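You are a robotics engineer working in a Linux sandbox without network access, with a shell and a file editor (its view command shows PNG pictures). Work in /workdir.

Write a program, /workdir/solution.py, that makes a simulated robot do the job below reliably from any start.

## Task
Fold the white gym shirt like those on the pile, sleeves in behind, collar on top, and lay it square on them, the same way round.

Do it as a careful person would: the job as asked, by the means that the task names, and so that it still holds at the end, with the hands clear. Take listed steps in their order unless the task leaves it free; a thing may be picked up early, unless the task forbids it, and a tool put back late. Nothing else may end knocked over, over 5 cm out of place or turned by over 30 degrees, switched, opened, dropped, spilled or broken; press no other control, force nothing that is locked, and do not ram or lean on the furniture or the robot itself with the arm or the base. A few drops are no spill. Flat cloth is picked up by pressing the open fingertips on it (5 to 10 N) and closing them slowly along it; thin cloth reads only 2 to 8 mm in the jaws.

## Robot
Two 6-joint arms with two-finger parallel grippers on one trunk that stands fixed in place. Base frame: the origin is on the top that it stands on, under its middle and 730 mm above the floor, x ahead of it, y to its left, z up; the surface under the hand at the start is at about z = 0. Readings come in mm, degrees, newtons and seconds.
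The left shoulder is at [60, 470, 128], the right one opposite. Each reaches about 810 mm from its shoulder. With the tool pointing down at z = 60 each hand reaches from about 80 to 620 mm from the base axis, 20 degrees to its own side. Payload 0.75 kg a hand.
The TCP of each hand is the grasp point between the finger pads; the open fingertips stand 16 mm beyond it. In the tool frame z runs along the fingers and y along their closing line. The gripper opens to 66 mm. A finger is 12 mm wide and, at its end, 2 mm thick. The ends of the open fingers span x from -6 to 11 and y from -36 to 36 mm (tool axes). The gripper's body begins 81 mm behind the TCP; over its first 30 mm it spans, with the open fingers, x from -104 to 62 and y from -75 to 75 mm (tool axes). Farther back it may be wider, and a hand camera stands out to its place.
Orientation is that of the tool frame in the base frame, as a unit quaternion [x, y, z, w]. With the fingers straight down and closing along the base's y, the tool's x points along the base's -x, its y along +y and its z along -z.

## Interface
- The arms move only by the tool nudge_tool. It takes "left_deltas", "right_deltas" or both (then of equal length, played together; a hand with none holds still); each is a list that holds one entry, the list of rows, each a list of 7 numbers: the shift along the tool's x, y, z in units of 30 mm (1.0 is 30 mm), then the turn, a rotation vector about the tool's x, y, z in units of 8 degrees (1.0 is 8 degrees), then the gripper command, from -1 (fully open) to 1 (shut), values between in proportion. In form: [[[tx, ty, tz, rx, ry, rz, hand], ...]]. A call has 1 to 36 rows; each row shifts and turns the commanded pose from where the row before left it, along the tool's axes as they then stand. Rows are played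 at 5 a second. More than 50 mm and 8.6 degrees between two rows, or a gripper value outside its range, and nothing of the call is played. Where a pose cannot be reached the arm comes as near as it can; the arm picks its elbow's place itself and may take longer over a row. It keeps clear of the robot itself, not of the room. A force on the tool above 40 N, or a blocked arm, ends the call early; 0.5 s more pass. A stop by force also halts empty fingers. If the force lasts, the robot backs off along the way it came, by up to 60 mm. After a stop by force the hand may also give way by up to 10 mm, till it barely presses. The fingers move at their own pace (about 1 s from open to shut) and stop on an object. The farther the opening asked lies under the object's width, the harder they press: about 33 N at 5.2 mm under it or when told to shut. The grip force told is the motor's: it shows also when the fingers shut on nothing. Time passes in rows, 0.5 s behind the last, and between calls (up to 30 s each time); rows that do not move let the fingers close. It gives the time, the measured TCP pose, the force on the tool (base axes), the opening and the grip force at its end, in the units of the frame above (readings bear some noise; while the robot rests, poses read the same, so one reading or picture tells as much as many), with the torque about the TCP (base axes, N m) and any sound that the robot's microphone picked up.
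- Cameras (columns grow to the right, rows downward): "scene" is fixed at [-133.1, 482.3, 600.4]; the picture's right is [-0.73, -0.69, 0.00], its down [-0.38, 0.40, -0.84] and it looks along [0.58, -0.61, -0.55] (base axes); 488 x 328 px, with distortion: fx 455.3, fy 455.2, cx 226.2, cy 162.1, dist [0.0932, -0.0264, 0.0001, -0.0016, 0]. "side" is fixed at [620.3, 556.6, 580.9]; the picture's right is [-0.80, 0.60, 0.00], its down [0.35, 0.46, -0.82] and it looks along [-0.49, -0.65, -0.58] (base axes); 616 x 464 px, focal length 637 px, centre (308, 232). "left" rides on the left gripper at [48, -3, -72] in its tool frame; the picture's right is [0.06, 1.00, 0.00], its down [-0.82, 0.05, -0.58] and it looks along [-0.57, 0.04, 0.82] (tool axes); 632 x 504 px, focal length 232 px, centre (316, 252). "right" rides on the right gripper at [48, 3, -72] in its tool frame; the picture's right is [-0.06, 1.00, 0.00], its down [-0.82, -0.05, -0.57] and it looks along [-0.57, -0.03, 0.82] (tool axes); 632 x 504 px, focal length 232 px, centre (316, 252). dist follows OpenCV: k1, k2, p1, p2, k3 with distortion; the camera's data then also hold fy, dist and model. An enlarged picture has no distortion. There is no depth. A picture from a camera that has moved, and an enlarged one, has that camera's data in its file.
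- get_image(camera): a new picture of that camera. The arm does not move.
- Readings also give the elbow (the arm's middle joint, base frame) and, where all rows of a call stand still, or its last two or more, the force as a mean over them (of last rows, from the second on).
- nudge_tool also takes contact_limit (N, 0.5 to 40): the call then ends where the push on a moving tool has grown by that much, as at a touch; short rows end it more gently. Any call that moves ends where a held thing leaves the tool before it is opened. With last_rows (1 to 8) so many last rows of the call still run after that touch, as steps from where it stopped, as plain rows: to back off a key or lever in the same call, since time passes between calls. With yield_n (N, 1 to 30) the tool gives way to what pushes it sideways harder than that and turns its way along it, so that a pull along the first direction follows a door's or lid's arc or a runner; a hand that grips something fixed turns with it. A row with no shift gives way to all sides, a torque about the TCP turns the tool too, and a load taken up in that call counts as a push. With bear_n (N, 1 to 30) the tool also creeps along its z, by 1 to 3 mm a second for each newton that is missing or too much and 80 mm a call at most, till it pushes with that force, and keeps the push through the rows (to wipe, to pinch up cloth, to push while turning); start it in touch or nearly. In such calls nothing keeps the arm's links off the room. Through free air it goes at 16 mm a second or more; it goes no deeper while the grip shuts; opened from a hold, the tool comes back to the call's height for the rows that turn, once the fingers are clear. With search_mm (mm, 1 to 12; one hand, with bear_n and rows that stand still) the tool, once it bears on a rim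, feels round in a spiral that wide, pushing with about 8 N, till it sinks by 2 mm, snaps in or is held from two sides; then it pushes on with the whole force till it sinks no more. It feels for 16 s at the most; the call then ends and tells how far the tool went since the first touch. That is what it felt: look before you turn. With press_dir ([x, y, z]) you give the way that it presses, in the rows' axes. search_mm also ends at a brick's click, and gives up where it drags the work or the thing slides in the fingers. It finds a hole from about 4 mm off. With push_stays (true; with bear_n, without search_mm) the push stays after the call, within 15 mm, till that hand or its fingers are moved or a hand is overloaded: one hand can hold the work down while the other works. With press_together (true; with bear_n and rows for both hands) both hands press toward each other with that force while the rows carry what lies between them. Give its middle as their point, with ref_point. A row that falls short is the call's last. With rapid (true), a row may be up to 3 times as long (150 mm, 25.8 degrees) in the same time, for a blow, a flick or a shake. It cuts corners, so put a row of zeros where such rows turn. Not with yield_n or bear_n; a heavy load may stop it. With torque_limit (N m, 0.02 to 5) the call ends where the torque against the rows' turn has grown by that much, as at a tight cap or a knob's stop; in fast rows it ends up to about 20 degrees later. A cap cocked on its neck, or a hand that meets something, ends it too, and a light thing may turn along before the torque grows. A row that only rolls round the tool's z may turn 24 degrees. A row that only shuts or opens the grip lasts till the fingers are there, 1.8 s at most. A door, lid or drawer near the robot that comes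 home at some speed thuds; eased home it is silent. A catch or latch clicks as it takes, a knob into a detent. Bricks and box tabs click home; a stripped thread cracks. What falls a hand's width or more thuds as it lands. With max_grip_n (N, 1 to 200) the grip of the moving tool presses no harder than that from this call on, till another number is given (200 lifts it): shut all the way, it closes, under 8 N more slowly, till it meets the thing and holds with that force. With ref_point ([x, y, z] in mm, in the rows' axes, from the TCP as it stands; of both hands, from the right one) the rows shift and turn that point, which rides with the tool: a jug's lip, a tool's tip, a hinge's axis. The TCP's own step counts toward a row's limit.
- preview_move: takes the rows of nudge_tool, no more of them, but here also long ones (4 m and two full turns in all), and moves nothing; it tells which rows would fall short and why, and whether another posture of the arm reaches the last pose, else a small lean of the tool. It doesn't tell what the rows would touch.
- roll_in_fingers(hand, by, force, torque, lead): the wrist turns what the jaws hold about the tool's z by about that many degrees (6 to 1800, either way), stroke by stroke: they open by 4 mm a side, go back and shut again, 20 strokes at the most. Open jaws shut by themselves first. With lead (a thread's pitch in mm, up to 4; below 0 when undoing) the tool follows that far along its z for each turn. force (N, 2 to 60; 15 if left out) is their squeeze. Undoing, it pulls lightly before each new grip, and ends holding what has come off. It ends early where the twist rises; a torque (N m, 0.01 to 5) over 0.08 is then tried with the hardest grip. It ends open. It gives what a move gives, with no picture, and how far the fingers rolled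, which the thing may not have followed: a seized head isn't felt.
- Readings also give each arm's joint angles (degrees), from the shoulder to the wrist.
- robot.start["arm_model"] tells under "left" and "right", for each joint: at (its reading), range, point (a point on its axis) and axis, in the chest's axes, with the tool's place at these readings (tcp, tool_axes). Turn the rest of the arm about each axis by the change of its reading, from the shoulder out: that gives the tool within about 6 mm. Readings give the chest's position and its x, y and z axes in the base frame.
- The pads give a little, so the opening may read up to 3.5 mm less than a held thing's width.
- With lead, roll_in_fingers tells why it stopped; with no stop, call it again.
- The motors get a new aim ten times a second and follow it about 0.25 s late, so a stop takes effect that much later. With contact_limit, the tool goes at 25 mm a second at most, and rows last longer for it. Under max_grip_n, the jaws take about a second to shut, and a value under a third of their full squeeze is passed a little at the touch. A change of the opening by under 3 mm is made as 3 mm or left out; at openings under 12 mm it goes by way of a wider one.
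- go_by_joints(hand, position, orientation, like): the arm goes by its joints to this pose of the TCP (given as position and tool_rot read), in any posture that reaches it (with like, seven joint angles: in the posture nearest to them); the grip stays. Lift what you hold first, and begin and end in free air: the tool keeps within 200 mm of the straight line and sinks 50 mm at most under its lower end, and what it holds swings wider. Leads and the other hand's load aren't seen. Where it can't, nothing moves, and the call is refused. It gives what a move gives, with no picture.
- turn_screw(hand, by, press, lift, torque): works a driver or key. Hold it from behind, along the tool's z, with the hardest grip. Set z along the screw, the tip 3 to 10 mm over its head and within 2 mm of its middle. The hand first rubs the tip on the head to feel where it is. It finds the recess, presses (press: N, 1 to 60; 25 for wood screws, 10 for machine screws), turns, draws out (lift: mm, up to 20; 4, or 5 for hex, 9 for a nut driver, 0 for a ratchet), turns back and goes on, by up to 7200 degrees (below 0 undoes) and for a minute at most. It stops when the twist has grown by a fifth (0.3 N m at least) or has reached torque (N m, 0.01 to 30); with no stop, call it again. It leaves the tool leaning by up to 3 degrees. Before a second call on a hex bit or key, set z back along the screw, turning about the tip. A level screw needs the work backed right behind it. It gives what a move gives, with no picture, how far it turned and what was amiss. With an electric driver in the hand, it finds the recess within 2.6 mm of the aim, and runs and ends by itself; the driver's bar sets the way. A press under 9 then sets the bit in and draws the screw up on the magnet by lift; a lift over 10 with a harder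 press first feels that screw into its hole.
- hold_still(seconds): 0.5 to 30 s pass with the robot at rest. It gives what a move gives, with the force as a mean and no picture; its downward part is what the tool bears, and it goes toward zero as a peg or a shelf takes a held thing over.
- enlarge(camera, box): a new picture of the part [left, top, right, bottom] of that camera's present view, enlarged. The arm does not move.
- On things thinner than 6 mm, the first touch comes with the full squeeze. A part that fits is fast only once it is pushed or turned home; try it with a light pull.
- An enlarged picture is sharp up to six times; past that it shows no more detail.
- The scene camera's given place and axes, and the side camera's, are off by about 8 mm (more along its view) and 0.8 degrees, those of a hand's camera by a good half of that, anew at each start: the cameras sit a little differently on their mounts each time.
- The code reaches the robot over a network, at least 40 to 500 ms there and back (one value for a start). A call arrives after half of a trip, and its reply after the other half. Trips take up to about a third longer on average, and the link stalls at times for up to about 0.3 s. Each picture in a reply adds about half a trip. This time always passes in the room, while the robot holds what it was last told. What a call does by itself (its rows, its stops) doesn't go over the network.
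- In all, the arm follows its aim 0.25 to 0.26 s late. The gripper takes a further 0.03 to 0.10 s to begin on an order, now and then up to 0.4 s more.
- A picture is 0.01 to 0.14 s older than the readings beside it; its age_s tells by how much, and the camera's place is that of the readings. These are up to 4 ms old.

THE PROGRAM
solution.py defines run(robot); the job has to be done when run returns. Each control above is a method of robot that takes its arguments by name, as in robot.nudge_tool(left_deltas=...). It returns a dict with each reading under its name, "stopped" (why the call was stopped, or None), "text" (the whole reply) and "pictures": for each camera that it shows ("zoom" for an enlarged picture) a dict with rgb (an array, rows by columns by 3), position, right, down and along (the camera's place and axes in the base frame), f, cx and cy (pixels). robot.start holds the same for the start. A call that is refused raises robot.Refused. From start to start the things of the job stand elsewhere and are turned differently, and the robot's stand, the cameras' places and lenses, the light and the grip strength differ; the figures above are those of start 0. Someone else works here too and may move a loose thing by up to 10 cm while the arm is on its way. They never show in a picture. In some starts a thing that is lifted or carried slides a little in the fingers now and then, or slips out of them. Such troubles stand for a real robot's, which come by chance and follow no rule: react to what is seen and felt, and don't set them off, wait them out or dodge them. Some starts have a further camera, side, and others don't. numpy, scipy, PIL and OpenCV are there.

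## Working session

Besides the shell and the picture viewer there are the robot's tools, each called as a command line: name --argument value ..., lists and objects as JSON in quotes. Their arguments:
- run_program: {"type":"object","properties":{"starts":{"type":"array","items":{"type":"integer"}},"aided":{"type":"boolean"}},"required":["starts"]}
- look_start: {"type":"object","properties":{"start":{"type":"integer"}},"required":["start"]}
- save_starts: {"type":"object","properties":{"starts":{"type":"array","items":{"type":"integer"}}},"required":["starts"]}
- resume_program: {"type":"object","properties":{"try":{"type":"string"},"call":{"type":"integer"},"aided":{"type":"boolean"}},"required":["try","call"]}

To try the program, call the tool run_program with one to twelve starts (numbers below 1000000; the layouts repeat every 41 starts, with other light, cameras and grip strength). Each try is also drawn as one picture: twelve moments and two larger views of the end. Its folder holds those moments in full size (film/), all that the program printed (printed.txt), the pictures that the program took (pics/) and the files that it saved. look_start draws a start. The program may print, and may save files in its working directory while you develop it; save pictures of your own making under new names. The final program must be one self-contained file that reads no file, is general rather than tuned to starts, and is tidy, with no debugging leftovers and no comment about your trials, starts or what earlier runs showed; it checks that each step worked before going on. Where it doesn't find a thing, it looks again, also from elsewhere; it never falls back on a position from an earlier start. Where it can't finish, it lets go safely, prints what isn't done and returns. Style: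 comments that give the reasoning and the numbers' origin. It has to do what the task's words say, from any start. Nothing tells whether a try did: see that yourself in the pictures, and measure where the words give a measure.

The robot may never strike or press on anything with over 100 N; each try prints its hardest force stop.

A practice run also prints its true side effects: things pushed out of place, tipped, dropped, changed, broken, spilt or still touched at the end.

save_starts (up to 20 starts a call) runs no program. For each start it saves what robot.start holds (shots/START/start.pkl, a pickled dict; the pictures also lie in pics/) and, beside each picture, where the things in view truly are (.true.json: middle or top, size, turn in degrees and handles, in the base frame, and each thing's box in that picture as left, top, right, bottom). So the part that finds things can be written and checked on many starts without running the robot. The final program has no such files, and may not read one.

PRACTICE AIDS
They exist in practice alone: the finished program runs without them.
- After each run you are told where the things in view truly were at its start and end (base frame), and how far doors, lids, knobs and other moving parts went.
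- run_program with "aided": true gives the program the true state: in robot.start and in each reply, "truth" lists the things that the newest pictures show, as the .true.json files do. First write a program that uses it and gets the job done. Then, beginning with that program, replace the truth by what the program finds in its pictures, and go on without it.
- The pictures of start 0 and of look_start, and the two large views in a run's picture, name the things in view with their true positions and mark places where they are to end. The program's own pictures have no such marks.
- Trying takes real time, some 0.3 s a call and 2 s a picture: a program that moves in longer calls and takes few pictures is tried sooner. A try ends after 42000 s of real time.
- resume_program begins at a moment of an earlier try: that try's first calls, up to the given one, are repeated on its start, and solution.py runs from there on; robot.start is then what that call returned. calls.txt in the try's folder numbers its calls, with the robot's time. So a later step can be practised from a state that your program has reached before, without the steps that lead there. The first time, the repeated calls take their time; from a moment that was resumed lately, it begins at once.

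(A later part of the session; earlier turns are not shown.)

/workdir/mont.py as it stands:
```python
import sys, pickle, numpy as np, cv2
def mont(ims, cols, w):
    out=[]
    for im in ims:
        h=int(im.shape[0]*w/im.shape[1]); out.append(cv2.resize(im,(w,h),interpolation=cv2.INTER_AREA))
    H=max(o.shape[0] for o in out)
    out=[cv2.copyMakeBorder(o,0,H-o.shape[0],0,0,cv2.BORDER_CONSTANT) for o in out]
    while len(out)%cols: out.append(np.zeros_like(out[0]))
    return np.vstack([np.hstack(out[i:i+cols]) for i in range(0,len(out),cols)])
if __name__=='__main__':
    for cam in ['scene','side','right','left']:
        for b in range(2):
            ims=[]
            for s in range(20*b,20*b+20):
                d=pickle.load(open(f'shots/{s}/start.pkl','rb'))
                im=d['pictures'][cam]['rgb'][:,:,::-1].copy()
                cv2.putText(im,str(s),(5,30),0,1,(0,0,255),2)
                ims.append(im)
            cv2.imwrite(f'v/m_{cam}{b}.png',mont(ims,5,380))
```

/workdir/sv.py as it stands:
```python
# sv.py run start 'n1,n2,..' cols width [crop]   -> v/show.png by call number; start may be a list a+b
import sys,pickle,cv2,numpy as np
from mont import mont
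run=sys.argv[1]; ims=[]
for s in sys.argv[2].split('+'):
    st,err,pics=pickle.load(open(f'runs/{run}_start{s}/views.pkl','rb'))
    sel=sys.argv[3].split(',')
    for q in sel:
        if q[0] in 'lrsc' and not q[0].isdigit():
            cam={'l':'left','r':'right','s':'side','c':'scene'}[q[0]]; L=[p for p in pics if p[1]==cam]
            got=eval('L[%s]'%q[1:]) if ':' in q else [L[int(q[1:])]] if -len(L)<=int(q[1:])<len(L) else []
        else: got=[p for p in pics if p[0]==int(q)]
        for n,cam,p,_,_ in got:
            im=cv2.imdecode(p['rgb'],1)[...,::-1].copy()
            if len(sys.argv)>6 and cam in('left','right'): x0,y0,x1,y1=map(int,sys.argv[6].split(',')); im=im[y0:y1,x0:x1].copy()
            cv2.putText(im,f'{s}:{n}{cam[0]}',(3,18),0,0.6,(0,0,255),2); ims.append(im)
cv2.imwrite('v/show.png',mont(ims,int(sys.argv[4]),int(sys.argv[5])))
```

View /workdir/v/show.png

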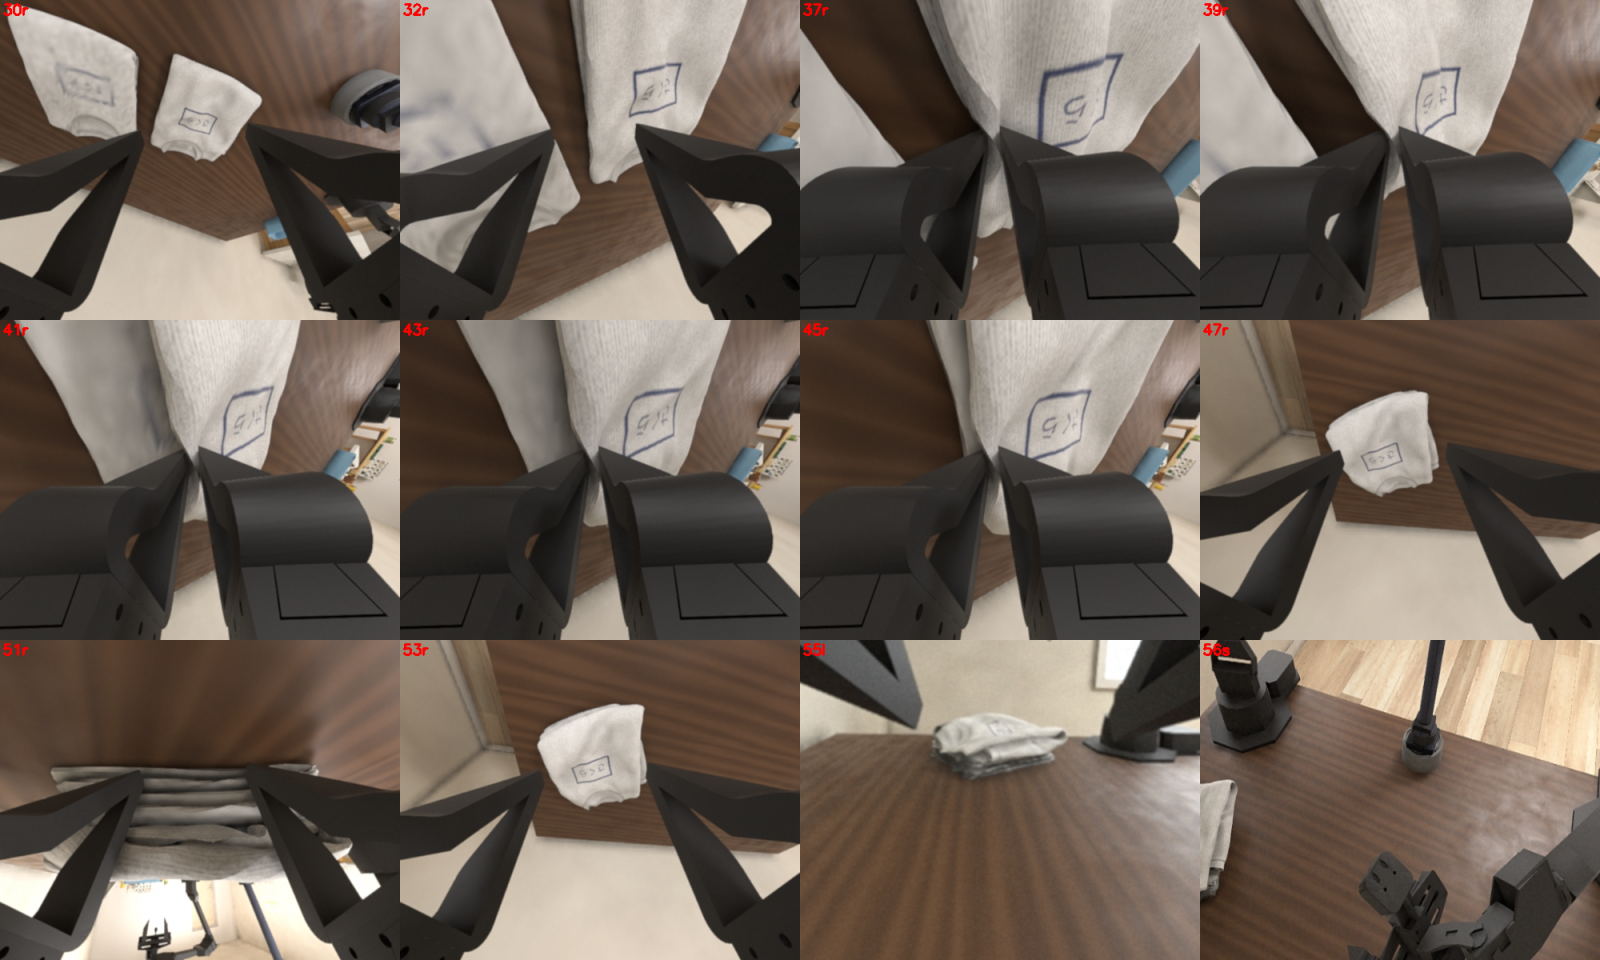

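```bash
cd /workdir; grep -E "^R .*pile 10" runs/019_start29/log.txt; grep -B12 "R pushed shirt" runs/019_start29/log.txt | grep "r tip" | cut -c1-120; python3 rv.py 019 29 '30@22,47@62p,53@62p' 3 450; cp v/show.png v/a.png; python3 -c "
import cv2,numpy as np
a=cv2.imread('v/a.png'); b=cv2.imread('runs/019_start29/film.png')[590:]
cv2.imwrite('v/show.png',np.vstack([a,cv2.resize(b,(a.shape[1],int(b.shape[0]*a.shape[1]/b.shape[1])))]))"
```

```text
R beside pile 10.0 [11. -8.] turn -2.8
R pull pile 10.0 [ 15. -25.] turn -0.8
R pull pile 10.0 [ 15. -25.] turn -0.8
R down pile 10.0 [ 15. -25.] turn -0.8
R laid pile 10.0 [ 15. -25.] turn -0.8
R pushed pile 10.0 [ 16. -15.] turn -1.8
R end pile 10.0 [ 16. -15.] turn -1.8
      r tip [ 486.1 -566.6  108.6] err [-2.   1.3  8.6] rot [-0.4 -1.2 -0.2] F [ 1.5 -1.3  2.4] w 66.0
      r tip [ 489.4 -566.7   29.8] err [ 1.4  1.3 -0.2] rot [ 0.4 -0.  -0.4] F [ 1.3 -0.7  2.2] w 66.0
      r tip [ 445.  -492.7   16.4] err [ -2.   -2.5 -13.6] rot [ 0.3  1.5 -0. ] F [ 7.2 -3.3 -0.1] w 66.0
```

View /workdir/v/show.png

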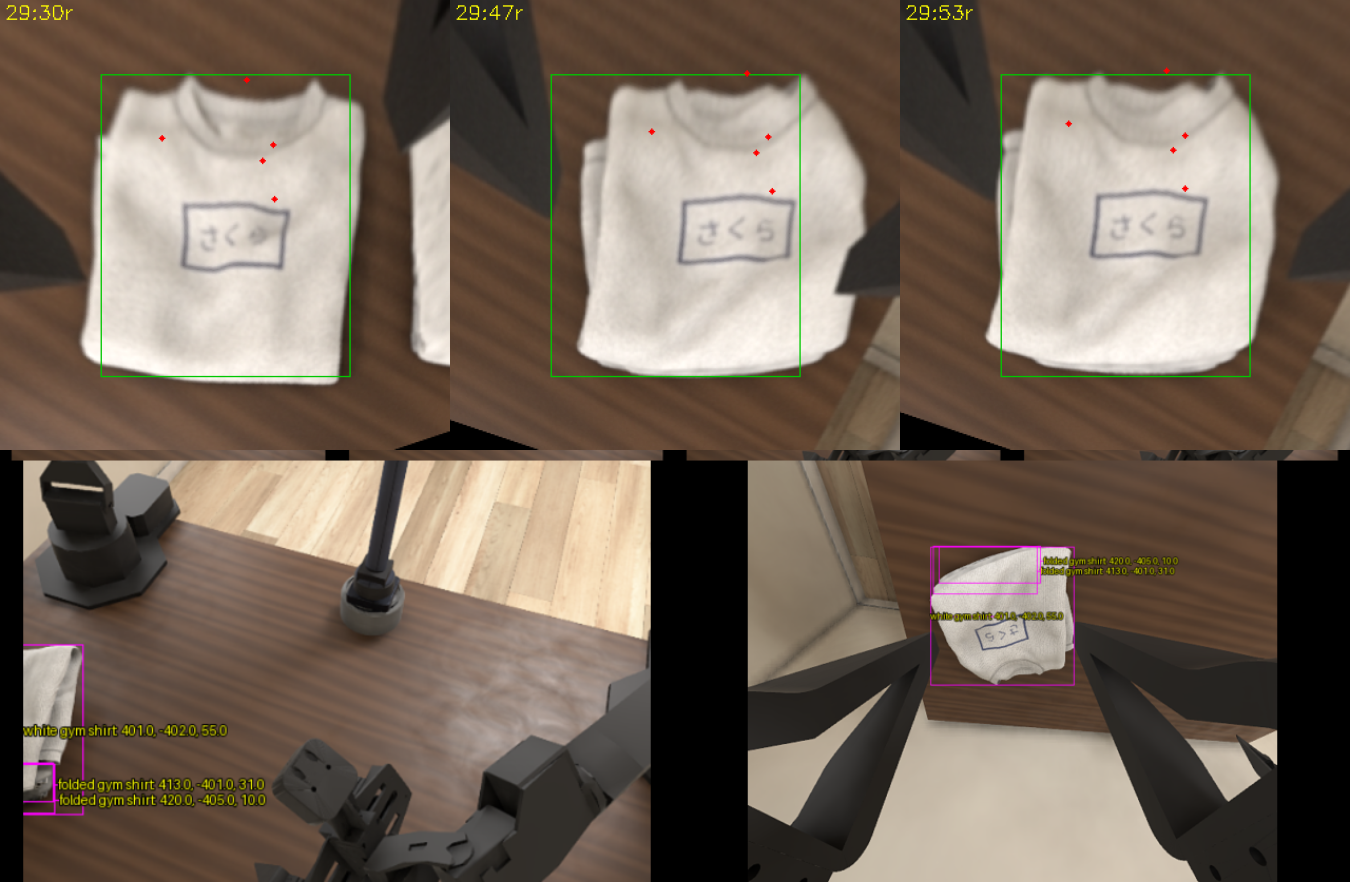

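```bash
cd /workdir && ls && wc -l p*.py dev.py && cat p4_job.py
```

```text
bk.py
build.py
dev.py
dl.py
e1.py
e2.py
e3.py
e4.py
geo0.py
geo1.py
geo2.py
geo3.py
geo4.py
geo5.py
geo6.py
hz.py
lib0.py
lib1.py
lib2.py
lv.py
mk.sh
mock.py
mont.py
old_carry.py
old_p3_run013.py
old_p4_run012.py
old_p4_run013.py
old_p4_run014.py
p1_core.py
p2_vision.py
p3_plan.py
p4_job.py
pics
rb.py
rs.sh
runs
rv.py
shots
show.py
solution.py
start0
sv.py
t1.py
t2.py
t3.py
t4.py
t5.py
t_.py
t_a.py
tl.py
tools_overview.py
tr.sh
v
variants.py
  280 p1_core.py
  328 p2_vision.py
  150 p3_plan.py
  452 p4_job.py
   40 dev.py
 1250 total


# ---------------------------------------------------------------- the job

P = dict(out=8, jaws=42, force=7.0, roll=35, rise=0.9, slack=0.08, slack2=0.05, low=14, allow=0, sallow=20, tipout=3, tipu=11, hemu=18,
         sliden=5.0, stretch=14, flip=False, back=34, hbite=32, hjaws=44, fbite=44, fjaws=56,
         cbite=28, cjaws=40, cin=16, crise=1.0, croll=0, clow=24, cpull=26, fpull=5, fast=3, spread=22, iron=1,
         ways=(-90, 180), pin=34, pout=12, tilt=27, lift=108, skim=68, proll=35, gap=35, endu=18, ende=12, dragn=3.0, dragjaws=58, touch=10, stop=99)

# Fingertips, yaw and lean for the first pictures: they cover the table from several sides, and
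# move every joint enough to tell its error.
SURVEY = [{"left": ((230, 260, 330), -30, 12), "right": ((250, -320, 330), 0, 0)},
          {"left": ((380, 330, 280), -90, 10), "right": ((330, -230, 320), -80, 0)},
          {"left": ((320, 300, 320), 50, 5), "right": ((300, -350, 300), 60, 8)},
          {"left": ((400, 330, 250), -20, 10), "right": ((230, -130, 330), 30, 15)},
          {"left": ((190, 350, 220), -60, 0), "right": ((380, -60, 200), 90, 12)},
          {"left": ((330, 170, 170), -10, 5), "right": ((260, -140, 190), 30, 10)}]

HOVER = 10.0            # pressing begins this far over the cloth, which covers the arm's errors
PRESS_ROWS = 5          # at 16 mm/s the hand closes that gap within these rows
DRAG_N = 3.0


class Job:
    def __init__(self, robot):
        self.robot, self.rig = robot, Rig(robot)
        self.arms = self.rig.arms
        self.sides, self.end, self.package = [None, None], (0.0, 0.0), None
        self.radius = CLOTH_Z       # of the shirt's edges: half its thickness

    # ------------------------------------------------------------ looking

    def snap(self, hands):
        return [View(self.robot.get_image(camera=h)["pictures"][h], self.arms[h]) for h in hands]

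    def survey(self):
        views = []
        for stop in SURVEY:
            self.rig.travel({h: (np.array(tip, float), tool(yaw, lean), OPEN) for h, (tip, yaw, lean) in stop.items()})
            views += self.snap(HANDS)
        found = survey_shirt(views)
        if found is None:
            raise Trouble("no open shirt is seen")
        self.pose, self.half = found
        self.table = Table(views, [arm.shoulder for arm in self.arms.values()])
        shirt = ndimage.binary_dilation(plan_mask(place(self.pose, self.outline())), iterations=2)
        found = find_pile(views, self.half, self.arms["right"].shoulder[:2], 600, without=shirt | ~self.table.top)
        if found is None:
            raise Trouble("no pile is seen")
        self.pile, self.size = found
        self.set_pile(self.pile)
        print('survey', self.pose, self.pile, self.size, 'far', PLAN_POINTS[:, 100][self.table.top[:, 100]][:, 0].max())

    def outline(self):
        if self.package is not None:
            return pile_outline(self.half, *self.package)
        return folded_outline(self.half, self.sides, self.end)

    def centre(self):
        """The middle of the shirt as it is folded now, in its own frame."""
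        outline = self.outline()
        return (outline.min(0) + outline.max(0)) / 2

    def middle(self):
        return place(self.pose, self.centre())

    def measure(self, views, loose):
        """Fits the shirt's pose and folds to the views; the folds named in loose may be well off."""
        if self.package is not None:
            values, borne = fit_outline(views, lambda p: place(p, pile_outline(self.half, *p[3:])), np.r_[self.pose, self.package],
                                        np.r_[30.0, 30, 10, [20 if loose else 3] * 2], self.radius, (25, 16, 10, 8, 7), self.radius)
            print('measure', self.pose, self.package, '->', values, 'borne %.2f' % borne)
            if borne > 0.5:
                self.pose, self.package = values[:3], values[3:]
            return borne > 0.5
        folded = [k for k in (0, 1) if self.sides[k] is not None]

        def unpack(values):
            return [values[5 + 2 * k:][:2] if k in folded else None for k in (0, 1)], values[3:5]

        guess = np.concatenate([self.pose, self.end] + [(0, 0) if s is None else s for s in self.sides])
        spread = np.repeat([30.0, 10.0] + [20.0 if name in loose else 3.0 for name in ("end", 0, 1)], [2, 1, 2, 2, 2])
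        values, borne = fit_outline(views, lambda p: place(p, folded_outline(self.half, *unpack(p))), guess, spread,
                                    self.radius, (25, 16, 10, 6, 5), self.radius)
        print('measure', guess, '->', values, 'borne %.2f' % borne)
        if borne < 0.5:
            return False
        self.pose = values[:3]
        self.sides, self.end = unpack(values)
        return True

    def look(self, first=None, loose=(), hands=HANDS):
        """Finds the shirt anew: where it should be, else round about, else from other sides."""
        views = []
        for swing in (0, 25, -25):
            self.rig.travel({h: view_step(self.arms[h], self.middle(), swing * (1 if h == "right" else -1))
                             for h in hands}, first=first)
            first = None
            views += self.snap(hands)
            if self.measure(views, loose):
                return
            expected = self.pose
            self.pose, _ = search(views, self.outline(), self.radius, self.pose[2] + np.arange(-40, 41, 5),
                                  self.middle(), 160, self.table.height > 0)
            if self.measure(views, loose):
                return
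            self.pose = expected
        raise Trouble("the shirt does not lie as it should")

    def offset(self, hand, point):
        """How far a point of the shirt lies from where it is taken to be, seen from just above it."""
        pose, borne = fit_outline(self.snap([hand]), lambda p: place(p, self.outline()), self.pose,
                                  np.array([10.0, 10, 1]), self.radius, (12, 8, 5, 4), self.radius, place(self.pose, point))
        shift = place(pose, point) - place(self.pose, point)
        print('   hover', hand, shift, '%.2f' % borne)
        return shift if borne > 0.5 else np.zeros(2)

    # ------------------------------------------------------------ handling

    def press(self, steps, force):
        """Sets the fingertips down on the steps, from a little above, till they bear with this force."""
        self.rig.play({h: line(self.rig.step(h), backed(step, HOVER), 3) for h, step in steps.items()})
        for _ in range(4):
            self.rig.play({h: [self.rig.step(h)] * PRESS_ROWS for h in steps}, bear_n=force)
            if all(self.arms[h].pose[0][2] < step[0][2] + 5 for h, step in steps.items()):
                return

    def drag(self, path, contacts, opening, force):
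        """Slides the shirt along a path under fingertips that press on it, then looks at it."""
        middle = np.mean(list(contacts.values()), axis=0)
        tracks = {h: drag_track(self.arms[h], path, spot, P['stretch'] / 2 * (spot - middle) / (np.linalg.norm(spot - middle) + 1e-6),
                                self.radius, opening) for h, spot in contacts.items()}
        self.rig.travel({h: backed(track[0], 45) for h, track in tracks.items()})
        self.press({h: track[0] for h, track in tracks.items()}, force)
        self.rig.play({h: [(at_height(tip, self.arms[h].pose[0][2]), axes, opening) for tip, axes, _ in track[1:]]
                       for h, track in tracks.items()}, bear_n=force)
        self.pose = path[-1]
        self.look({h: line(self.rig.step(h), backed(self.rig.step(h), 70), 2) for h in contacts}, hands=list(contacts))

    def slide(self, turn, needs, best, aside):
        """Takes the shirt, flat on the table, to where the next fold is in reach."""
        outline = self.outline()
        goal = plan_spot(self.table, outline, turn, needs)
        path = plan_path(self.table, outline, self.pose, goal)
        spots = np.stack(np.meshgrid(np.arange(35, 450, 10.0), np.arange(-aside, aside + 1, 10.0)), -1).reshape(-1, 2)
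        spots = spots[[cv2.pointPolygonTest(outline.astype(np.float32), tuple(spot), True) > 28 for spot in spots]]
        contacts = {h: plan_contact(self.arms[h], path, best[h], spots) for h in HANDS}
        print('slide', self.pose, '->', goal, contacts, len(path))
        self.drag(path, contacts, 20.0, P['sliden'])

    def pinch(self, grips, axes, outward, jaws, tilted=False):
        """Pinches up the cloth just outside the grips (points of the shirt); tells whether all hold.

        The inner finger stands still at the grip while the outer one sweeps the edge up to it,
        for a finger that moved on the cloth would pull the whole shirt along."""
        across = {h: axes[h][:, 1] * np.sign(axes[h][:2, 1] @ heading(outward)) for h in grips}
        hands = list(grips)
        for attempt in range(3):
            deeper = 8.0 * attempt
            steps = {h: (at_height(place(self.pose, grips[h]), self.radius) + across[h] * (jaws - deeper) / 2,
                         axes[h], jaws + deeper) for h in hands}
            for h in hands:
                steps[h][0][2] = max(steps[h][0][2], abs(across[h][2]) * jaws / 2)
            self.rig.travel({h: backed(steps[h], ABOVE) for h in hands}, height=80 if attempt == 0 else 30)
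            steps = {h: (steps[h][0] + at_height(self.offset(h, grips[h]), 0), *steps[h][1:]) for h in hands}
            self.press(steps, P['force'] + 2 * tilted)
            tracks = {}
            for h in hands:
                tip, now, opening = self.rig.step(h)
                shut = (tip - across[h] * opening / 2 * ((1, 1, -1) if tilted else 1), now, 0.0)
                tracks[h] = line(self.rig.step(h), shut, 4) + [shut] * 2
            self.rig.play(tracks, bear_n=P['force'])
            print('PINCH', attempt, jaws, {h: self.arms[h].width for h in hands})
            hands = [h for h in hands if self.arms[h].width < 1.5]
            if not hands:
                return True
            self.rig.play({h: line(self.rig.step(h), backed(self.rig.step(h), 50), 2) for h in hands})
        return False

    def release(self, hands, opening=26.0):
        """Tracks that open the jaws and draw the fingers out from the cloth."""
        tracks = {}
        for hand in hands:
            opened = (*self.rig.step(hand)[:2], opening)
            tracks[hand] = [opened] + line(opened, backed(opened, 55), 3)
        return tracks

    def fold(self, grips, landings, way, rise, roll, low, jaws, shares, spread=0.0, **options):
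        """Turns an edge over with both hands. way is the bearing, on the shirt, from the fold to that edge."""
        outward = self.pose[2] + way
        apart = place((0, 0, self.pose[2]), grips["left"] - grips["right"])
        apart *= spread / 2 / np.linalg.norm(apart)

        def track(hand, axes, roll, shares):
            return fold_track(at_height(place(self.pose, grips[hand]), CLOTH_Z), at_height(place(self.pose, landings[hand]), low),
                              axes, outward, rise, roll, shares, apart if hand == "left" else -apart)

        ways = plan_hands(self.arms, self.table, outward, roll, track, jaws)
        tracks = {h: track(h, *ways[h], shares) for h in HANDS}
        axes = {h: ways[h][0] for h in HANDS}
        for h, t in tracks.items():
            print('fold', h, t[0][0], t[-1][0], 'yaw %.0f lean %.0f roll %.0f' % (wrap(bearing(-axes[h][:2, 0]) - outward), np.degrees(np.arccos(-axes[h][2, 2])), ways[h][1]),
                  'slack %.0f head %.0f' % (min(self.arms[h].slack(*s[:2]) for s in t), min(self.table.headroom(*s[:2]) for s in t)),
                  'gap %.0f' % min(map(hand_gap, *tracks.values())))
        if not self.pinch(grips, axes, outward, jaws):
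            raise Trouble("the cloth cannot be pinched")
        self.rig.play({h: steps[1:-2] for h, steps in tracks.items()}, **options)
        if all(s is not None for s in self.sides):
            self.dev(['scene', 'side'])
        self.rig.play({h: steps[-2:] for h, steps in tracks.items()})
        return self.release(HANDS)

    def dev(self, cameras):
        for camera in cameras:
            if camera in self.robot.start['pictures']:
                self.robot.get_image(camera=camera)

    # ------------------------------------------------------------ the steps

    def side_grips(self, k):
        sign = (1, -1)[k]
        return {"left": (self.half[CUFF_HIGH] - (P['tipu'], P['jaws'] - P['tipout'])) * (1, sign),
                "right": (self.half[HEM] + (P['hemu'], P['out'] - P['jaws'])) * (1, sign)}

    def fold_sides(self):
        width = self.size[1] + 4
        needs = [(self.side_grips(k)[h], self.arms[h].shoulder, 240, 550) for k in (0, 1) for h in HANDS]
        top = self.half[NAPE, 0]
        self.slide(90, needs, {"left": (top - 60, 135), "right": (35, -10)}, 200)
        for k in (1, 0):
            sign, other = (1, -1)[k], self.sides[1 - k]
            aim = np.full(2, width / 2) if other is None else width / 2 + (width / 2 - other) / 2
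            grips = self.side_grips(k)
            landings = {h: (g[0], sign * (2 * np.interp(g[0], (0, top), aim) + P['sallow' if h == 'left' else 'allow']) - g[1]) for h, g in grips.items()}
            first = self.fold(grips, landings, sign * 90, P['rise'], P['roll'], P['low'], P['jaws'], np.linspace(0, 1, 13))
            self.sides[k] = aim
            self.radius += 2.5
            self.look(first, [k])

    def shoulder_grips(self, bite):
        grips = {}
        for hand, k, sign in (("right", 0, 1), ("left", 1, -1)):
            v = self.sides[k][1] - P['cin']
            edge = np.interp(v, self.half[[NECK, SHOULDER], 1], self.half[[NECK, SHOULDER], 0])
            grips[hand] = np.array([edge - bite, sign * v])
        return grips

    def fold_collar(self):
        top = self.half[COLLAR_TIP, 0]
        needs = []
        for h, g in self.shoulder_grips(P['cbite']).items():
            needs += [((20, g[1]), self.arms[h].shoulder, 240, 610), ((top, g[1]), np.zeros(2), 160, 999)]
        self.slide(180, needs, {"left": (top - 45, 0), "right": (60, 0)}, 0)
        hem = np.mean(self.end)
        if P['flip']:
            grips = {"right": np.array([self.end[0] + P['hbite'], self.sides[0][0] - 20]),
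                     "left": np.array([self.end[1] + P['hbite'], 20 - self.sides[1][0]])}
            landings = {h: (top - P['back'] - P['hbite'] + 8, g[1]) for h, g in grips.items()}
            first = self.fold(grips, landings, 180, 0.75, 25, 24, P['hjaws'], np.linspace(0, 1, 15))
            self.end, self.radius = [(top - P['back'] + hem) / 2 + 8] * 2, 11.0
            self.look(first, ["end"])
            grips, jaws = self.shoulder_grips(P['fbite']), P['fjaws']
            end = np.mean(self.end)
            landings = {h: (2 * end - g[0] - P['fpull'], g[1]) for h, g in grips.items()}
        else:
            grips, jaws = self.shoulder_grips(P['cbite']), P['cjaws']
            landings = {h: (hem + top - g[0] - P['cpull'], g[1]) for h, g in grips.items()}
        shares = np.r_[np.linspace(0, 0.45, 7), np.linspace(0.45, 0.88, P['fast'] + 1)[1:], 0.94, 1]
        first = self.fold(grips, landings, 0, P['crise'], P['croll'], P['clow'], jaws, shares, P['spread'], **({'rapid': True} if P['fast'] < 6 else {}))
        tip = landings["left"][0] - (top - grips["left"][0])
        self.pose = np.array([*place(self.pose, (tip + self.size[0] / 2, (grips["left"][1] + grips["right"][1]) / 2)), wrap(self.pose[2] + 180)])
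        self.package, self.radius = self.size + (5, 10), 12.0
        self.look(first, True)
        self.dev(['scene', 'side'])

    def iron(self):
        for u in (45, -35)[:P['iron']]:
            tracks = {h: [(at_height(place(self.pose, (u, sign * v)), self.radius), tool(self.pose[2] - sign * 90, 32), 45.0) for v in (52, 60, 68, 76, 84)]
                      for h, sign in (("left", 1), ("right", -1))}
            self.rig.travel({h: backed(t[0], 45) for h, t in tracks.items()}, height=50)
            self.press({h: t[0] for h, t in tracks.items()}, 3.0)
            self.rig.play({h: [(s[0] + self.arms[h].pose[0] - t[0][0], *s[1:]) for s in t[1:]] for h, t in tracks.items()}, bear_n=3.0)
            self.rig.play({h: line(self.rig.step(h), backed(self.rig.step(h), 70), 2) for h in HANDS})
        if P['iron']:
            self.look(None, True)

    def look_at_pile(self):
        """Finds the pile anew, for it may have been moved meanwhile."""
        shirt = ndimage.binary_dilation(plan_mask(place(self.pose, self.outline())), iterations=2)
        views = []
        for swing in (0, 25, -25):
            self.rig.travel({"right": view_step(self.arms["right"], self.pile[:2], swing)})
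            views += self.snap(["right"])
            found = find_pile(views, self.half, self.pile[:2], 160, self.size, shirt)
            if found is not None:
                pose = found[0]
                # One picture tells the collar's end less surely than the survey did.
                pose[2] = self.pile[2] + wrap(2 * (pose[2] - self.pile[2])) / 2
                print('pile', self.pile, '->', pose)
                self.set_pile(pose)
                return
        raise Trouble("the pile is no longer seen")

    def set_pile(self, pose):
        self.pile = pose
        self.table.set_pile(place(pose, pile_outline(self.half, *self.size)))

    def beside(self, way):
        """The pose, square to the pile, from which the folded shirt is drawn onto it toward way."""
        along = heading(way)
        return np.array([*place(self.pile, -along * (abs(along) @ (self.size + self.package) / 2 + P['gap'])), self.pile[2]])

    def bring_beside(self):
        """Slides the folded shirt up to the pile, on a side where there is room; returns the way to draw it."""
        self.look_at_pile()
        rim = along_outline(self.outline(), 20.0)
        room = {way: min(self.table.room(place(self.beside(way), rim)).min(), 25) for way in P['ways']}
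        way = max(room, key=room.get)
        print('room', room)
        for attempt in range(4):
            goal = self.beside(way)
            off = unplace((0, 0, goal[2] + way), self.pose[:2] - goal[:2])
            print('beside', off, wrap(self.pose[2] - goal[2]))
            if attempt == 3 or (abs(off) < (12, 7)).all() and abs(wrap(self.pose[2] - goal[2])) < 2.5:
                break
            self.drag(plan_path(self.table, self.outline(), self.pose, goal), {"right": np.zeros(2)}, P['dragjaws'], P['dragn'])
        return way

    def hold(self, way, turn, tilt):
        """Tool axes whose jaws close along way, the leading finger lowest."""
        return tipped(tool(turn + way + 90 if way == -90 else turn + 90), turn + way + 180, tilt)

    def take_edge(self, way):
        """Pinches up the edge that faces the pile and lifts it, with both halves of the shirt."""
        arm, along = self.arms["right"], heading(way)
        for attempt in range(3):
            bite = P['pin'] + 4 * attempt
            grip = along * (abs(along) @ self.package / 2 - bite)
            jaws = min((bite + P['pout']) / np.cos(np.radians(P['tilt'])), OPEN - 8)
            if not self.pinch({"right": grip}, {"right": self.hold(way, self.pose[2], P['tilt'])}, self.pose[2] + way, jaws, True):
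                break
            self.dev(['right'])
            down = self.rig.step("right")
            self.rig.play({"right": line(down, (down[0] + 70 * UP, *down[1:]), 4)})
            # A lower half that was left behind still covers the table where the edge lay.
            view, = self.snap(["right"])
            spots = np.stack(np.meshgrid(np.arange(2, 15, 3.0), np.arange(15, 36, 5.0)), -1)
            spots = down[0][:2] + spots[..., :1] * heading(self.pose[2] + way) + spots[..., 1:] * down[1][:2, 0]
            spots = np.dstack([spots, np.full(spots.shape[:2], CLOTH_Z)])
            print('under', view.sample(view.cloth, spots).mean(), view.sample(view.table, spots).mean())
            if way == 180 or view.sample(view.cloth, spots).mean() < 0.5:
                return bite
            back = (at_height(place(self.pose, grip + along * bite / 2), 2 * self.radius), *down[1:])
            self.rig.play({"right": line(self.rig.step("right"), back, 3)})
            self.look(self.release(["right"]), True, ["right"])
        raise Trouble("the folded shirt cannot be taken by its edge")

    def given_way(self, way):
        """How far the white that the right hand sees reaches past the pile's place toward way."""
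        view, = self.snap(["right"])
        frame = (*self.pile[:2], self.pile[2] + way)
        points = unplace(frame, view.edge_points(PILE_RIM)[0])
        out = unplace(frame, view.edge_points(PILE_RIM, rays=view.rays + view.outward)[0]) - points
        past = points[:, 0] - abs(heading(way)) @ self.size / 2
        facing = (out[:, 0] > abs(out[:, 1])) & (past > -15) & (past < 70) & (abs(points[:, 1]) < 80)
        print('given', facing.sum(), np.percentile(past[facing], (20, 50, 80)) if facing.any() else '')
        return float(np.median(past[facing])) if facing.sum() > 10 else None

    def draw_on(self, way, bite):
        arm, along = self.arms["right"], heading(way)
        reach, own = abs(along) @ self.size / 2, abs(along) @ self.package / 2

        def over(s, z, tilt=P['tilt']):
            return at_height(place(self.pile, along * s), z), self.hold(way, self.pile[2], tilt), 0.0

        def pull(*corners):
            track = [self.rig.step("right")]
            for corner in corners:
                track += line(track[-1], corner, int(np.linalg.norm(corner[0] - track[-1][0]) / 28) + 1)
            self.rig.play({"right": track[1:]})

        end = (own if way == -90 else reach) - P['endu' if way == -90 else 'ende'] - (bite - P['pin']) / 2
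        tilt = min((P['proll'], 15, 0), key=lambda t: strain(arm, self.table, [over(end + 30, P['skim'], t), backed(over(end + 30, P['skim'], t), 55)]) + (1 - t / 45))
        s0 = unplace(self.pile, arm.pose[0][:2]) @ along
        pull(over(s0 + 25, P['lift']), over(45 - reach, P['lift']), over(95 - reach, P['skim'] + 4), over(end - 25, P['skim'], tilt))
        shift = 0.0
        for short in (10, 0):
            shift = max(self.given_way(way) or shift, 0)
            self.report('pull')
            if short:
                pull(over(end + shift - short, P['skim'], tilt))
            else:
                pull(over(end + shift, P['skim'] - 8, tilt))
        self.dev(['right']); self.report('down')
        self.rig.travel({"right": self.over_pile()}, first=self.release(["right"], 30.0), height=150)

    def over_pile(self):
        return view_step(self.arms["right"], self.pile[:2])

    def nudge_back(self, way):
        arm, along = self.arms["right"], heading(way)
        shift = self.given_way(way)
        self.report('laid')
        if shift is None or shift < 8:
            return
        home = abs(along) @ self.size / 2 + P['touch']

        def at(s, axes):
            return at_height(place(self.pile, along * s), 30), axes, OPEN

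        holds = [tool(self.pile[2] + way + 180, lean) for lean in (25, 15, 5)] + [tool(self.pile[2] + way, -lean) for lean in (25, 15, 5)]
        axes = min(holds, key=lambda axes: 10 * -axes[2, 2] + strain(arm, self.table, [at(home, axes), at(home + shift + 25, axes),
                                                                     backed(at(home + shift + 25, axes), 70)]))
        start = at(home + shift + 25, axes)
        self.rig.travel({"right": (start[0] + 70 * UP, *start[1:])}, height=130)
        self.rig.play({"right": line(self.rig.step("right"), start, 3)})
        self.rig.play({"right": line(self.rig.step("right"), at(home + shift + 8, axes), 1) + line(at(home + shift + 8, axes), at(home, axes), 4)})
        self.dev(['right']); self.report('pushed')
        self.rig.travel({"right": self.over_pile()}, first={"right": line(self.rig.step("right"), at(home + 30, axes), 2)}, height=130)
        self.given_way(way)
        self.report('end')

    def report(self, tag):
        for t in getattr(self.robot, 'truth', None) or []:
            if 'neck' in t:
                print('R', tag, 'shirt c', unplace(self.pile, t['centre'][:2]).round(), t['centre'][2], 'corners', [[*unplace(self.pile, c[:2]).round().astype(int).tolist(), int(c[2])] for c in t['corners']], 'top', t['top_z'], 'neck', unplace(self.pile, t['neck'][:2]).round(), t['neck'][2])
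            elif 'folded' in t['name']:
                print('R', tag, 'pile', t['centre'][2], unplace(self.pile, t['centre'][:2]).round(), 'turn %.1f' % wrap(t['yaw'] + 90 - self.pile[2]))

    def lay(self):
        self.rig.travel({"left": (np.array([300., 330, 220]), tool(-80, 30), OPEN)})
        way = self.bring_beside()
        self.report('beside')
        self.draw_on(way, self.take_edge(way))
        self.nudge_back(way)
        self.rig.travel({"left": (np.array([*(self.pile[:2] + (60, 440)), 170]), tool(-100, 50), OPEN)})
        self.dev(['left', 'scene'])


def run(robot):
    job = Job(robot)
    robot.job = job
    try:
        job.survey()
        job.fold_sides()
        if P['stop'] > 1:
            job.fold_collar()
            job.iron()
        if P['stop'] > 2:
            job.lay()
    except Trouble as trouble:
        print("Not done:", trouble)
```

```bash
cd /workdir && cat p1_core.py
```

```text
"""Fold the gym shirt like those on the pile and lay it on them.

Lengths are in mm and angles in degrees, in the base frame. A garment's own
frame has u from the middle of the hem toward the collar and v to the left of it.
"""
from itertools import product

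import cv2
import numpy as np
from scipy import ndimage
from scipy.spatial.transform import Rotation

HANDS = ("left", "right")
UP = np.array([0.0, 0.0, 1.0])

# Figures from the robot's description.
TIP = 16.0                      # the fingertips stand this far beyond the TCP
OPEN = 66.0                     # full opening of the jaws
ROW_MM, ROW_DEG = 30.0, 8.0     # units of a row
MAX_MM, MAX_DEG = 48.0, 8.3     # just under the 50 mm and 8.6 degrees allowed per row
MAX_ROWS = 36
# Points of the gripper's body in tool axes from the fingertips: the spans that are given for its
# first 30 mm (the jaws' rail along y, a bracket either way along x), and the wrist behind it.
BODY = np.array([(x, side * y, z) for x, y in ((-104, 35), (-45, 75), (45, 75), (62, 30))
                 for side in (-1, 0, 1) for z in (-97, -127)]
                + [(x, y, -216) for x in (-45, 45) for y in (-45, 45)], float)

TRAVEL_Z = 110.0                # fingertips cross the table this high, over baskets and piles


class Trouble(Exception):
    """A step did not work and cannot be put right."""


# ---------------------------------------------------------------- geometry

def rot(axis, degrees):
    """Rotation matrix about an axis."""
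    return cv2.Rodrigues(np.asarray(axis, float) * np.radians(degrees))[0]


def rot_y(degrees):
    c, s = np.cos(np.radians(degrees)), np.sin(np.radians(degrees))
    return np.array([[c, 0, s], [0, 1, 0], [-s, 0, c]])


def rot_z(degrees):
    c, s = np.cos(np.radians(degrees)), np.sin(np.radians(degrees))
    return np.array([[c, -s, 0], [s, c, 0], [0, 0, 1]])


def turn_vector(matrix):
    """Rotation vector in degrees."""
    return Rotation.from_matrix(matrix).as_rotvec(degrees=True)


def heading(degrees):
    return np.array([np.cos(np.radians(degrees)), np.sin(np.radians(degrees))])


def bearing(vector):
    return float(np.degrees(np.arctan2(vector[1], vector[0])))


def wrap(degrees):
    return (degrees + 180.0) % 360.0 - 180.0


def at_height(xy, z):
    return np.array([xy[0], xy[1], z], float)


def tool(yaw, lean=0.0):
    """Tool axes with the hand camera looking toward yaw and the fingers leaning that way.

    The jaws close across yaw, so both fingertips stand at the same height."""
    return rot_z(yaw) @ rot_y(180.0 - lean)


def tipped(axes, toward, degrees):
    """Tool axes tipped so that fingers that pointed down point toward a bearing."""
    return rot(at_height(heading(toward - 90.0), 0), degrees) @ axes


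def place(pose, points):
    """Points (u, v) of a garment lying at pose (x, y, turn), in the base frame."""
    return np.asarray(points, float) @ rot_z(pose[2])[:2, :2].T + np.asarray(pose[:2])


def unplace(pose, points):
    """Points of the base frame in the frame of a garment."""
    return (np.asarray(points, float) - np.asarray(pose[:2])) @ rot_z(pose[2])[:2, :2]


def along_outline(polygon, step):
    """Evenly spread points on a closed polygon."""
    closed = np.vstack([polygon, polygon[:1]])
    run = np.r_[0, np.cumsum(np.linalg.norm(np.diff(closed, axis=0), axis=1))]
    s = np.arange(0, run[-1], step)
    return np.c_[np.interp(s, run, closed[:, 0]), np.interp(s, run, closed[:, 1])]


# ---------------------------------------------------------------- the arms

class Arm:
    """One arm: its kinematics, its readings and their errors.

    Angles are kept as (azimuth, upper arm from upright, elbow bend, forearm roll, wrist bend,
    tool roll). A pose is (fingertip middle, tool axes)."""

    def __init__(self, name, start):
        self.name = name
        model = start["arm_model"][name]
        points = np.array(model["point"], float)
        self.shoulder = points[1] + np.array(start["chest position"])
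        self.upper = np.linalg.norm(points[3] - points[1])
        self.fore = np.linalg.norm(points[5] - points[3])
        self.hand = np.linalg.norm(np.array(model["tcp"]) - points[5]) + TIP
        # The upper arm is cranked, so its line differs from the shoulder's reading by a fixed angle.
        line = points[3] - points[1]
        crank = np.degrees(np.arcsin(np.hypot(*line[:2]) / self.upper))
        crank = crank * np.sign(line[:2] @ (points[5] - points[1])[:2]) - model["at"][1]
        ranges = np.array(model["range"], float)[[0, 1, 3, 4, 5, 6]]
        self.ranges = ranges + np.array([0, crank, -crank, 0, 0, 0])[:, None]
        self.errors = np.zeros(12)      # six joint zeros, then shift and turn of the camera's mount
        self.read(start)
        picture = start["pictures"][name]
        tip, axes = self.reading
        self.mount = (axes.T @ (picture["position"] - tip),
                      axes.T @ np.c_[picture["right"], picture["down"], picture["along"]])
        self.opening = OPEN             # what the jaws were last told

    def read(self, reply):
        axes = Rotation.from_quat(reply[self.name + "_tool_rot"]).as_matrix()
        self.reading = (np.array(reply[self.name + "_position"]) + TIP * axes[:, 2], axes)
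        self.width = reply[self.name + "_grip_width"]

    def angles(self, tip, axes):
        wrist = tip - self.hand * axes[:, 2] - self.shoulder
        a, b = self.upper, self.fore
        d = min(np.linalg.norm(wrist), a + b - 1e-6)
        slope = np.degrees(np.arctan2(np.hypot(wrist[0], wrist[1]), wrist[2]))
        upper = slope - np.degrees(np.arccos(np.clip((a * a + d * d - b * b) / (2 * a * d), -1, 1)))
        fore = slope + np.degrees(np.arccos(np.clip((b * b + d * d - a * a) / (2 * b * d), -1, 1)))
        m = (rot_z(bearing(wrist)) @ rot_y(fore)).T @ axes
        return np.array([bearing(wrist), upper, fore - upper, bearing(m[:2, 2]),
                         np.degrees(np.arccos(np.clip(m[2, 2], -1, 1))), bearing((-m[2, 0], m[2, 1]))])

    def links(self, q):
        """Elbow, wrist and pose at these angles."""
        swing = rot_z(q[0])
        fore = swing @ rot_y(q[1] + q[2])
        axes = fore @ rot_z(q[3]) @ rot_y(q[4]) @ rot_z(q[5])
        elbow = self.shoulder + self.upper * (swing @ rot_y(q[1]))[:, 2]
        wrist = elbow + self.fore * fore[:, 2]
        return elbow, wrist, (wrist + self.hand * axes[:, 2], axes)

    def shifted(self, pose, change):
        return self.links(self.angles(*pose) + change)[2]

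    @property
    def pose(self):
        """Where the fingertips truly are."""
        return self.shifted(self.reading, self.errors[:6])

    def camera(self, pose, errors=None):
        """Place and axes of the hand's camera when the tool truly has this pose."""
        errors = self.errors if errors is None else errors
        tip, axes = pose
        return (tip + axes @ (self.mount[0] + errors[6:9]),
                axes @ cv2.Rodrigues(np.radians(errors[9:]))[0] @ self.mount[1])

    def slack(self, tip, axes):
        """How far, in degrees, the nearest joint is from trouble; below 0 the pose is avoided.

        An elbow within 20 degrees of straight and a wrist within 15 are trouble too: there small
        steps of the tool need large steps of the joints."""
        q = self.angles(tip, axes) - self.errors[:6]
        stretch = np.linalg.norm(tip - self.hand * axes[:, 2] - self.shoulder) - self.upper - self.fore
        return min((q - self.ranges[:, 0]).min() - 3, (self.ranges[:, 1] - q).min() - 3,
                   q[2] - 20 - max(stretch, 0), 150 - q[2], q[4] - 15)

    def spine(self, pose):
        """Points along the forearm and the hand, for keeping the two arms apart."""
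        elbow, wrist, _ = self.links(self.angles(*pose[:2]))
        return np.vstack([np.linspace(elbow, wrist, 5), np.linspace(wrist, pose[0] - 100 * pose[1][:, 2], 3)])


def between(a, b, share):
    """The step (fingertips, axes, opening) that lies a share of the way from a to b."""
    turn = cv2.Rodrigues(np.radians(turn_vector(a[1].T @ b[1])) * share)[0]
    return a[0] + (b[0] - a[0]) * share, a[1] @ turn, a[2] + (b[2] - a[2]) * share


def effort(a, b):
    """How many of the longest plain rows lie between two steps."""
    return max(np.linalg.norm(b[0] - a[0]) / MAX_MM, np.linalg.norm(turn_vector(a[1].T @ b[1])) / MAX_DEG, 1e-3)


def line(a, b, rows):
    """Evenly spaced steps from a (left out) to b."""
    return [between(a, b, k / rows) for k in range(1, rows + 1)]


class Rig:
    """Moves the two arms along tracks of steps (fingertips, axes, opening), in true coordinates.

    Friction stops a hand several mm short of its command. Each call counts its rows from where the
    hand is read to be, so that lag cancels in a call that goes on the way the last one ended."""

    def __init__(self, robot):
        self.robot = robot
        self.arms = {name: Arm(name, robot.start) for name in HANDS}

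    def step(self, hand):
        """The step at which a hand stands."""
        return (*self.arms[hand].pose, self.arms[hand].opening)

    def play(self, tracks, **options):
        """Plays the tracks together; returns whether they ran to their end."""
        count = max(map(len, tracks.values()))
        told = {h: [(*self.arms[h].reading, self.arms[h].opening)] for h in tracks}
        for k in range(count):
            goals = {}
            for h, track in tracks.items():
                tip, axes, opening = track[min(k, len(track) - 1)]
                goals[h] = (*self.arms[h].shifted((tip, axes), -self.arms[h].errors[:6]), opening)
            rows = int(np.ceil(max(effort(told[h][-1], goals[h]) for h in tracks) / (3 if "rapid" in options else 1)))
            for h in tracks:
                told[h] += line(told[h][-1], goals[h], rows)
        count = max(map(len, told.values())) - 1
        return all(self._call({h: steps[k:k + MAX_ROWS + 1] for h, steps in told.items()}, options)
                   for k in range(0, count, MAX_ROWS))

    def _call(self, told, options):
        deltas = {h + "_deltas": [[
            [*map(float, a[1].T @ (b[0] - TIP * b[1][:, 2] - a[0] + TIP * a[1][:, 2]) / ROW_MM),
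             *map(float, turn_vector(a[1].T @ b[1]) / ROW_DEG), float(np.clip(1 - 2 * b[2] / OPEN, -1, 1))]
            for a, b in zip(steps, steps[1:])]] for h, steps in told.items()}
        reply = self.robot.nudge_tool(**deltas, **options)
        for h, arm in self.arms.items():
            arm.read(reply)
            if h in told:
                arm.opening = told[h][-1][2]
        return not reply["stopped"] and "out of reach" not in reply["text"]

    def route(self, hand, start, goal, height):
        """Corners of a way to goal: up, across by the joints (which is always in reach), down."""
        arm = self.arms[hand]

        def raised(step):
            tip = at_height(step[0], max(step[0][2], height))
            while tip[2] > step[0][2] + 5 and arm.slack(tip, step[1]) < 0:
                tip[2] -= 5
            return tip, step[1], step[2]

        a, b = raised(start), raised(goal)
        qa, qb = arm.angles(*a[:2]), arm.angles(*b[:2])
        corners = [start, a]
        for share in np.linspace(0, 1, 13)[1:]:
            tip, axes = arm.links(qa + (qb - qa) * share)[2]
            floor = a[0][2] + (b[0][2] - a[0][2]) * share
            corners.append((at_height(tip, max(tip[2], min(floor, height))), axes, goal[2]))
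        return corners + [goal]

    def travel(self, goals, height=TRAVEL_Z, first=None):
        """Takes the hands to their goals through free air, after the tracks in first."""
        first = {h: (first or {}).get(h, [self.step(h)]) for h in goals}
        lead = max(map(len, first.values()))
        routes = {h: self.route(h, first[h][-1], goal, height) for h, goal in goals.items()}
        cost = {h: np.cumsum([0, *map(effort, r, r[1:])]) for h, r in routes.items()}
        rows = int(np.ceil(1.08 * max(c[-1] for c in cost.values()))) + 1
        tracks = {}
        for h, corners in routes.items():
            marks = np.interp(np.linspace(0, cost[h][-1], rows + 1)[1:], cost[h], np.arange(len(corners)))
            index = np.minimum(marks.astype(int), len(corners) - 2)
            tracks[h] = (first[h] + first[h][-1:] * (lead - len(first[h]))
                         + [between(corners[i], corners[i + 1], m - i) for i, m in zip(index, marks)])[lead == 1:]
        return self.play(tracks)
```

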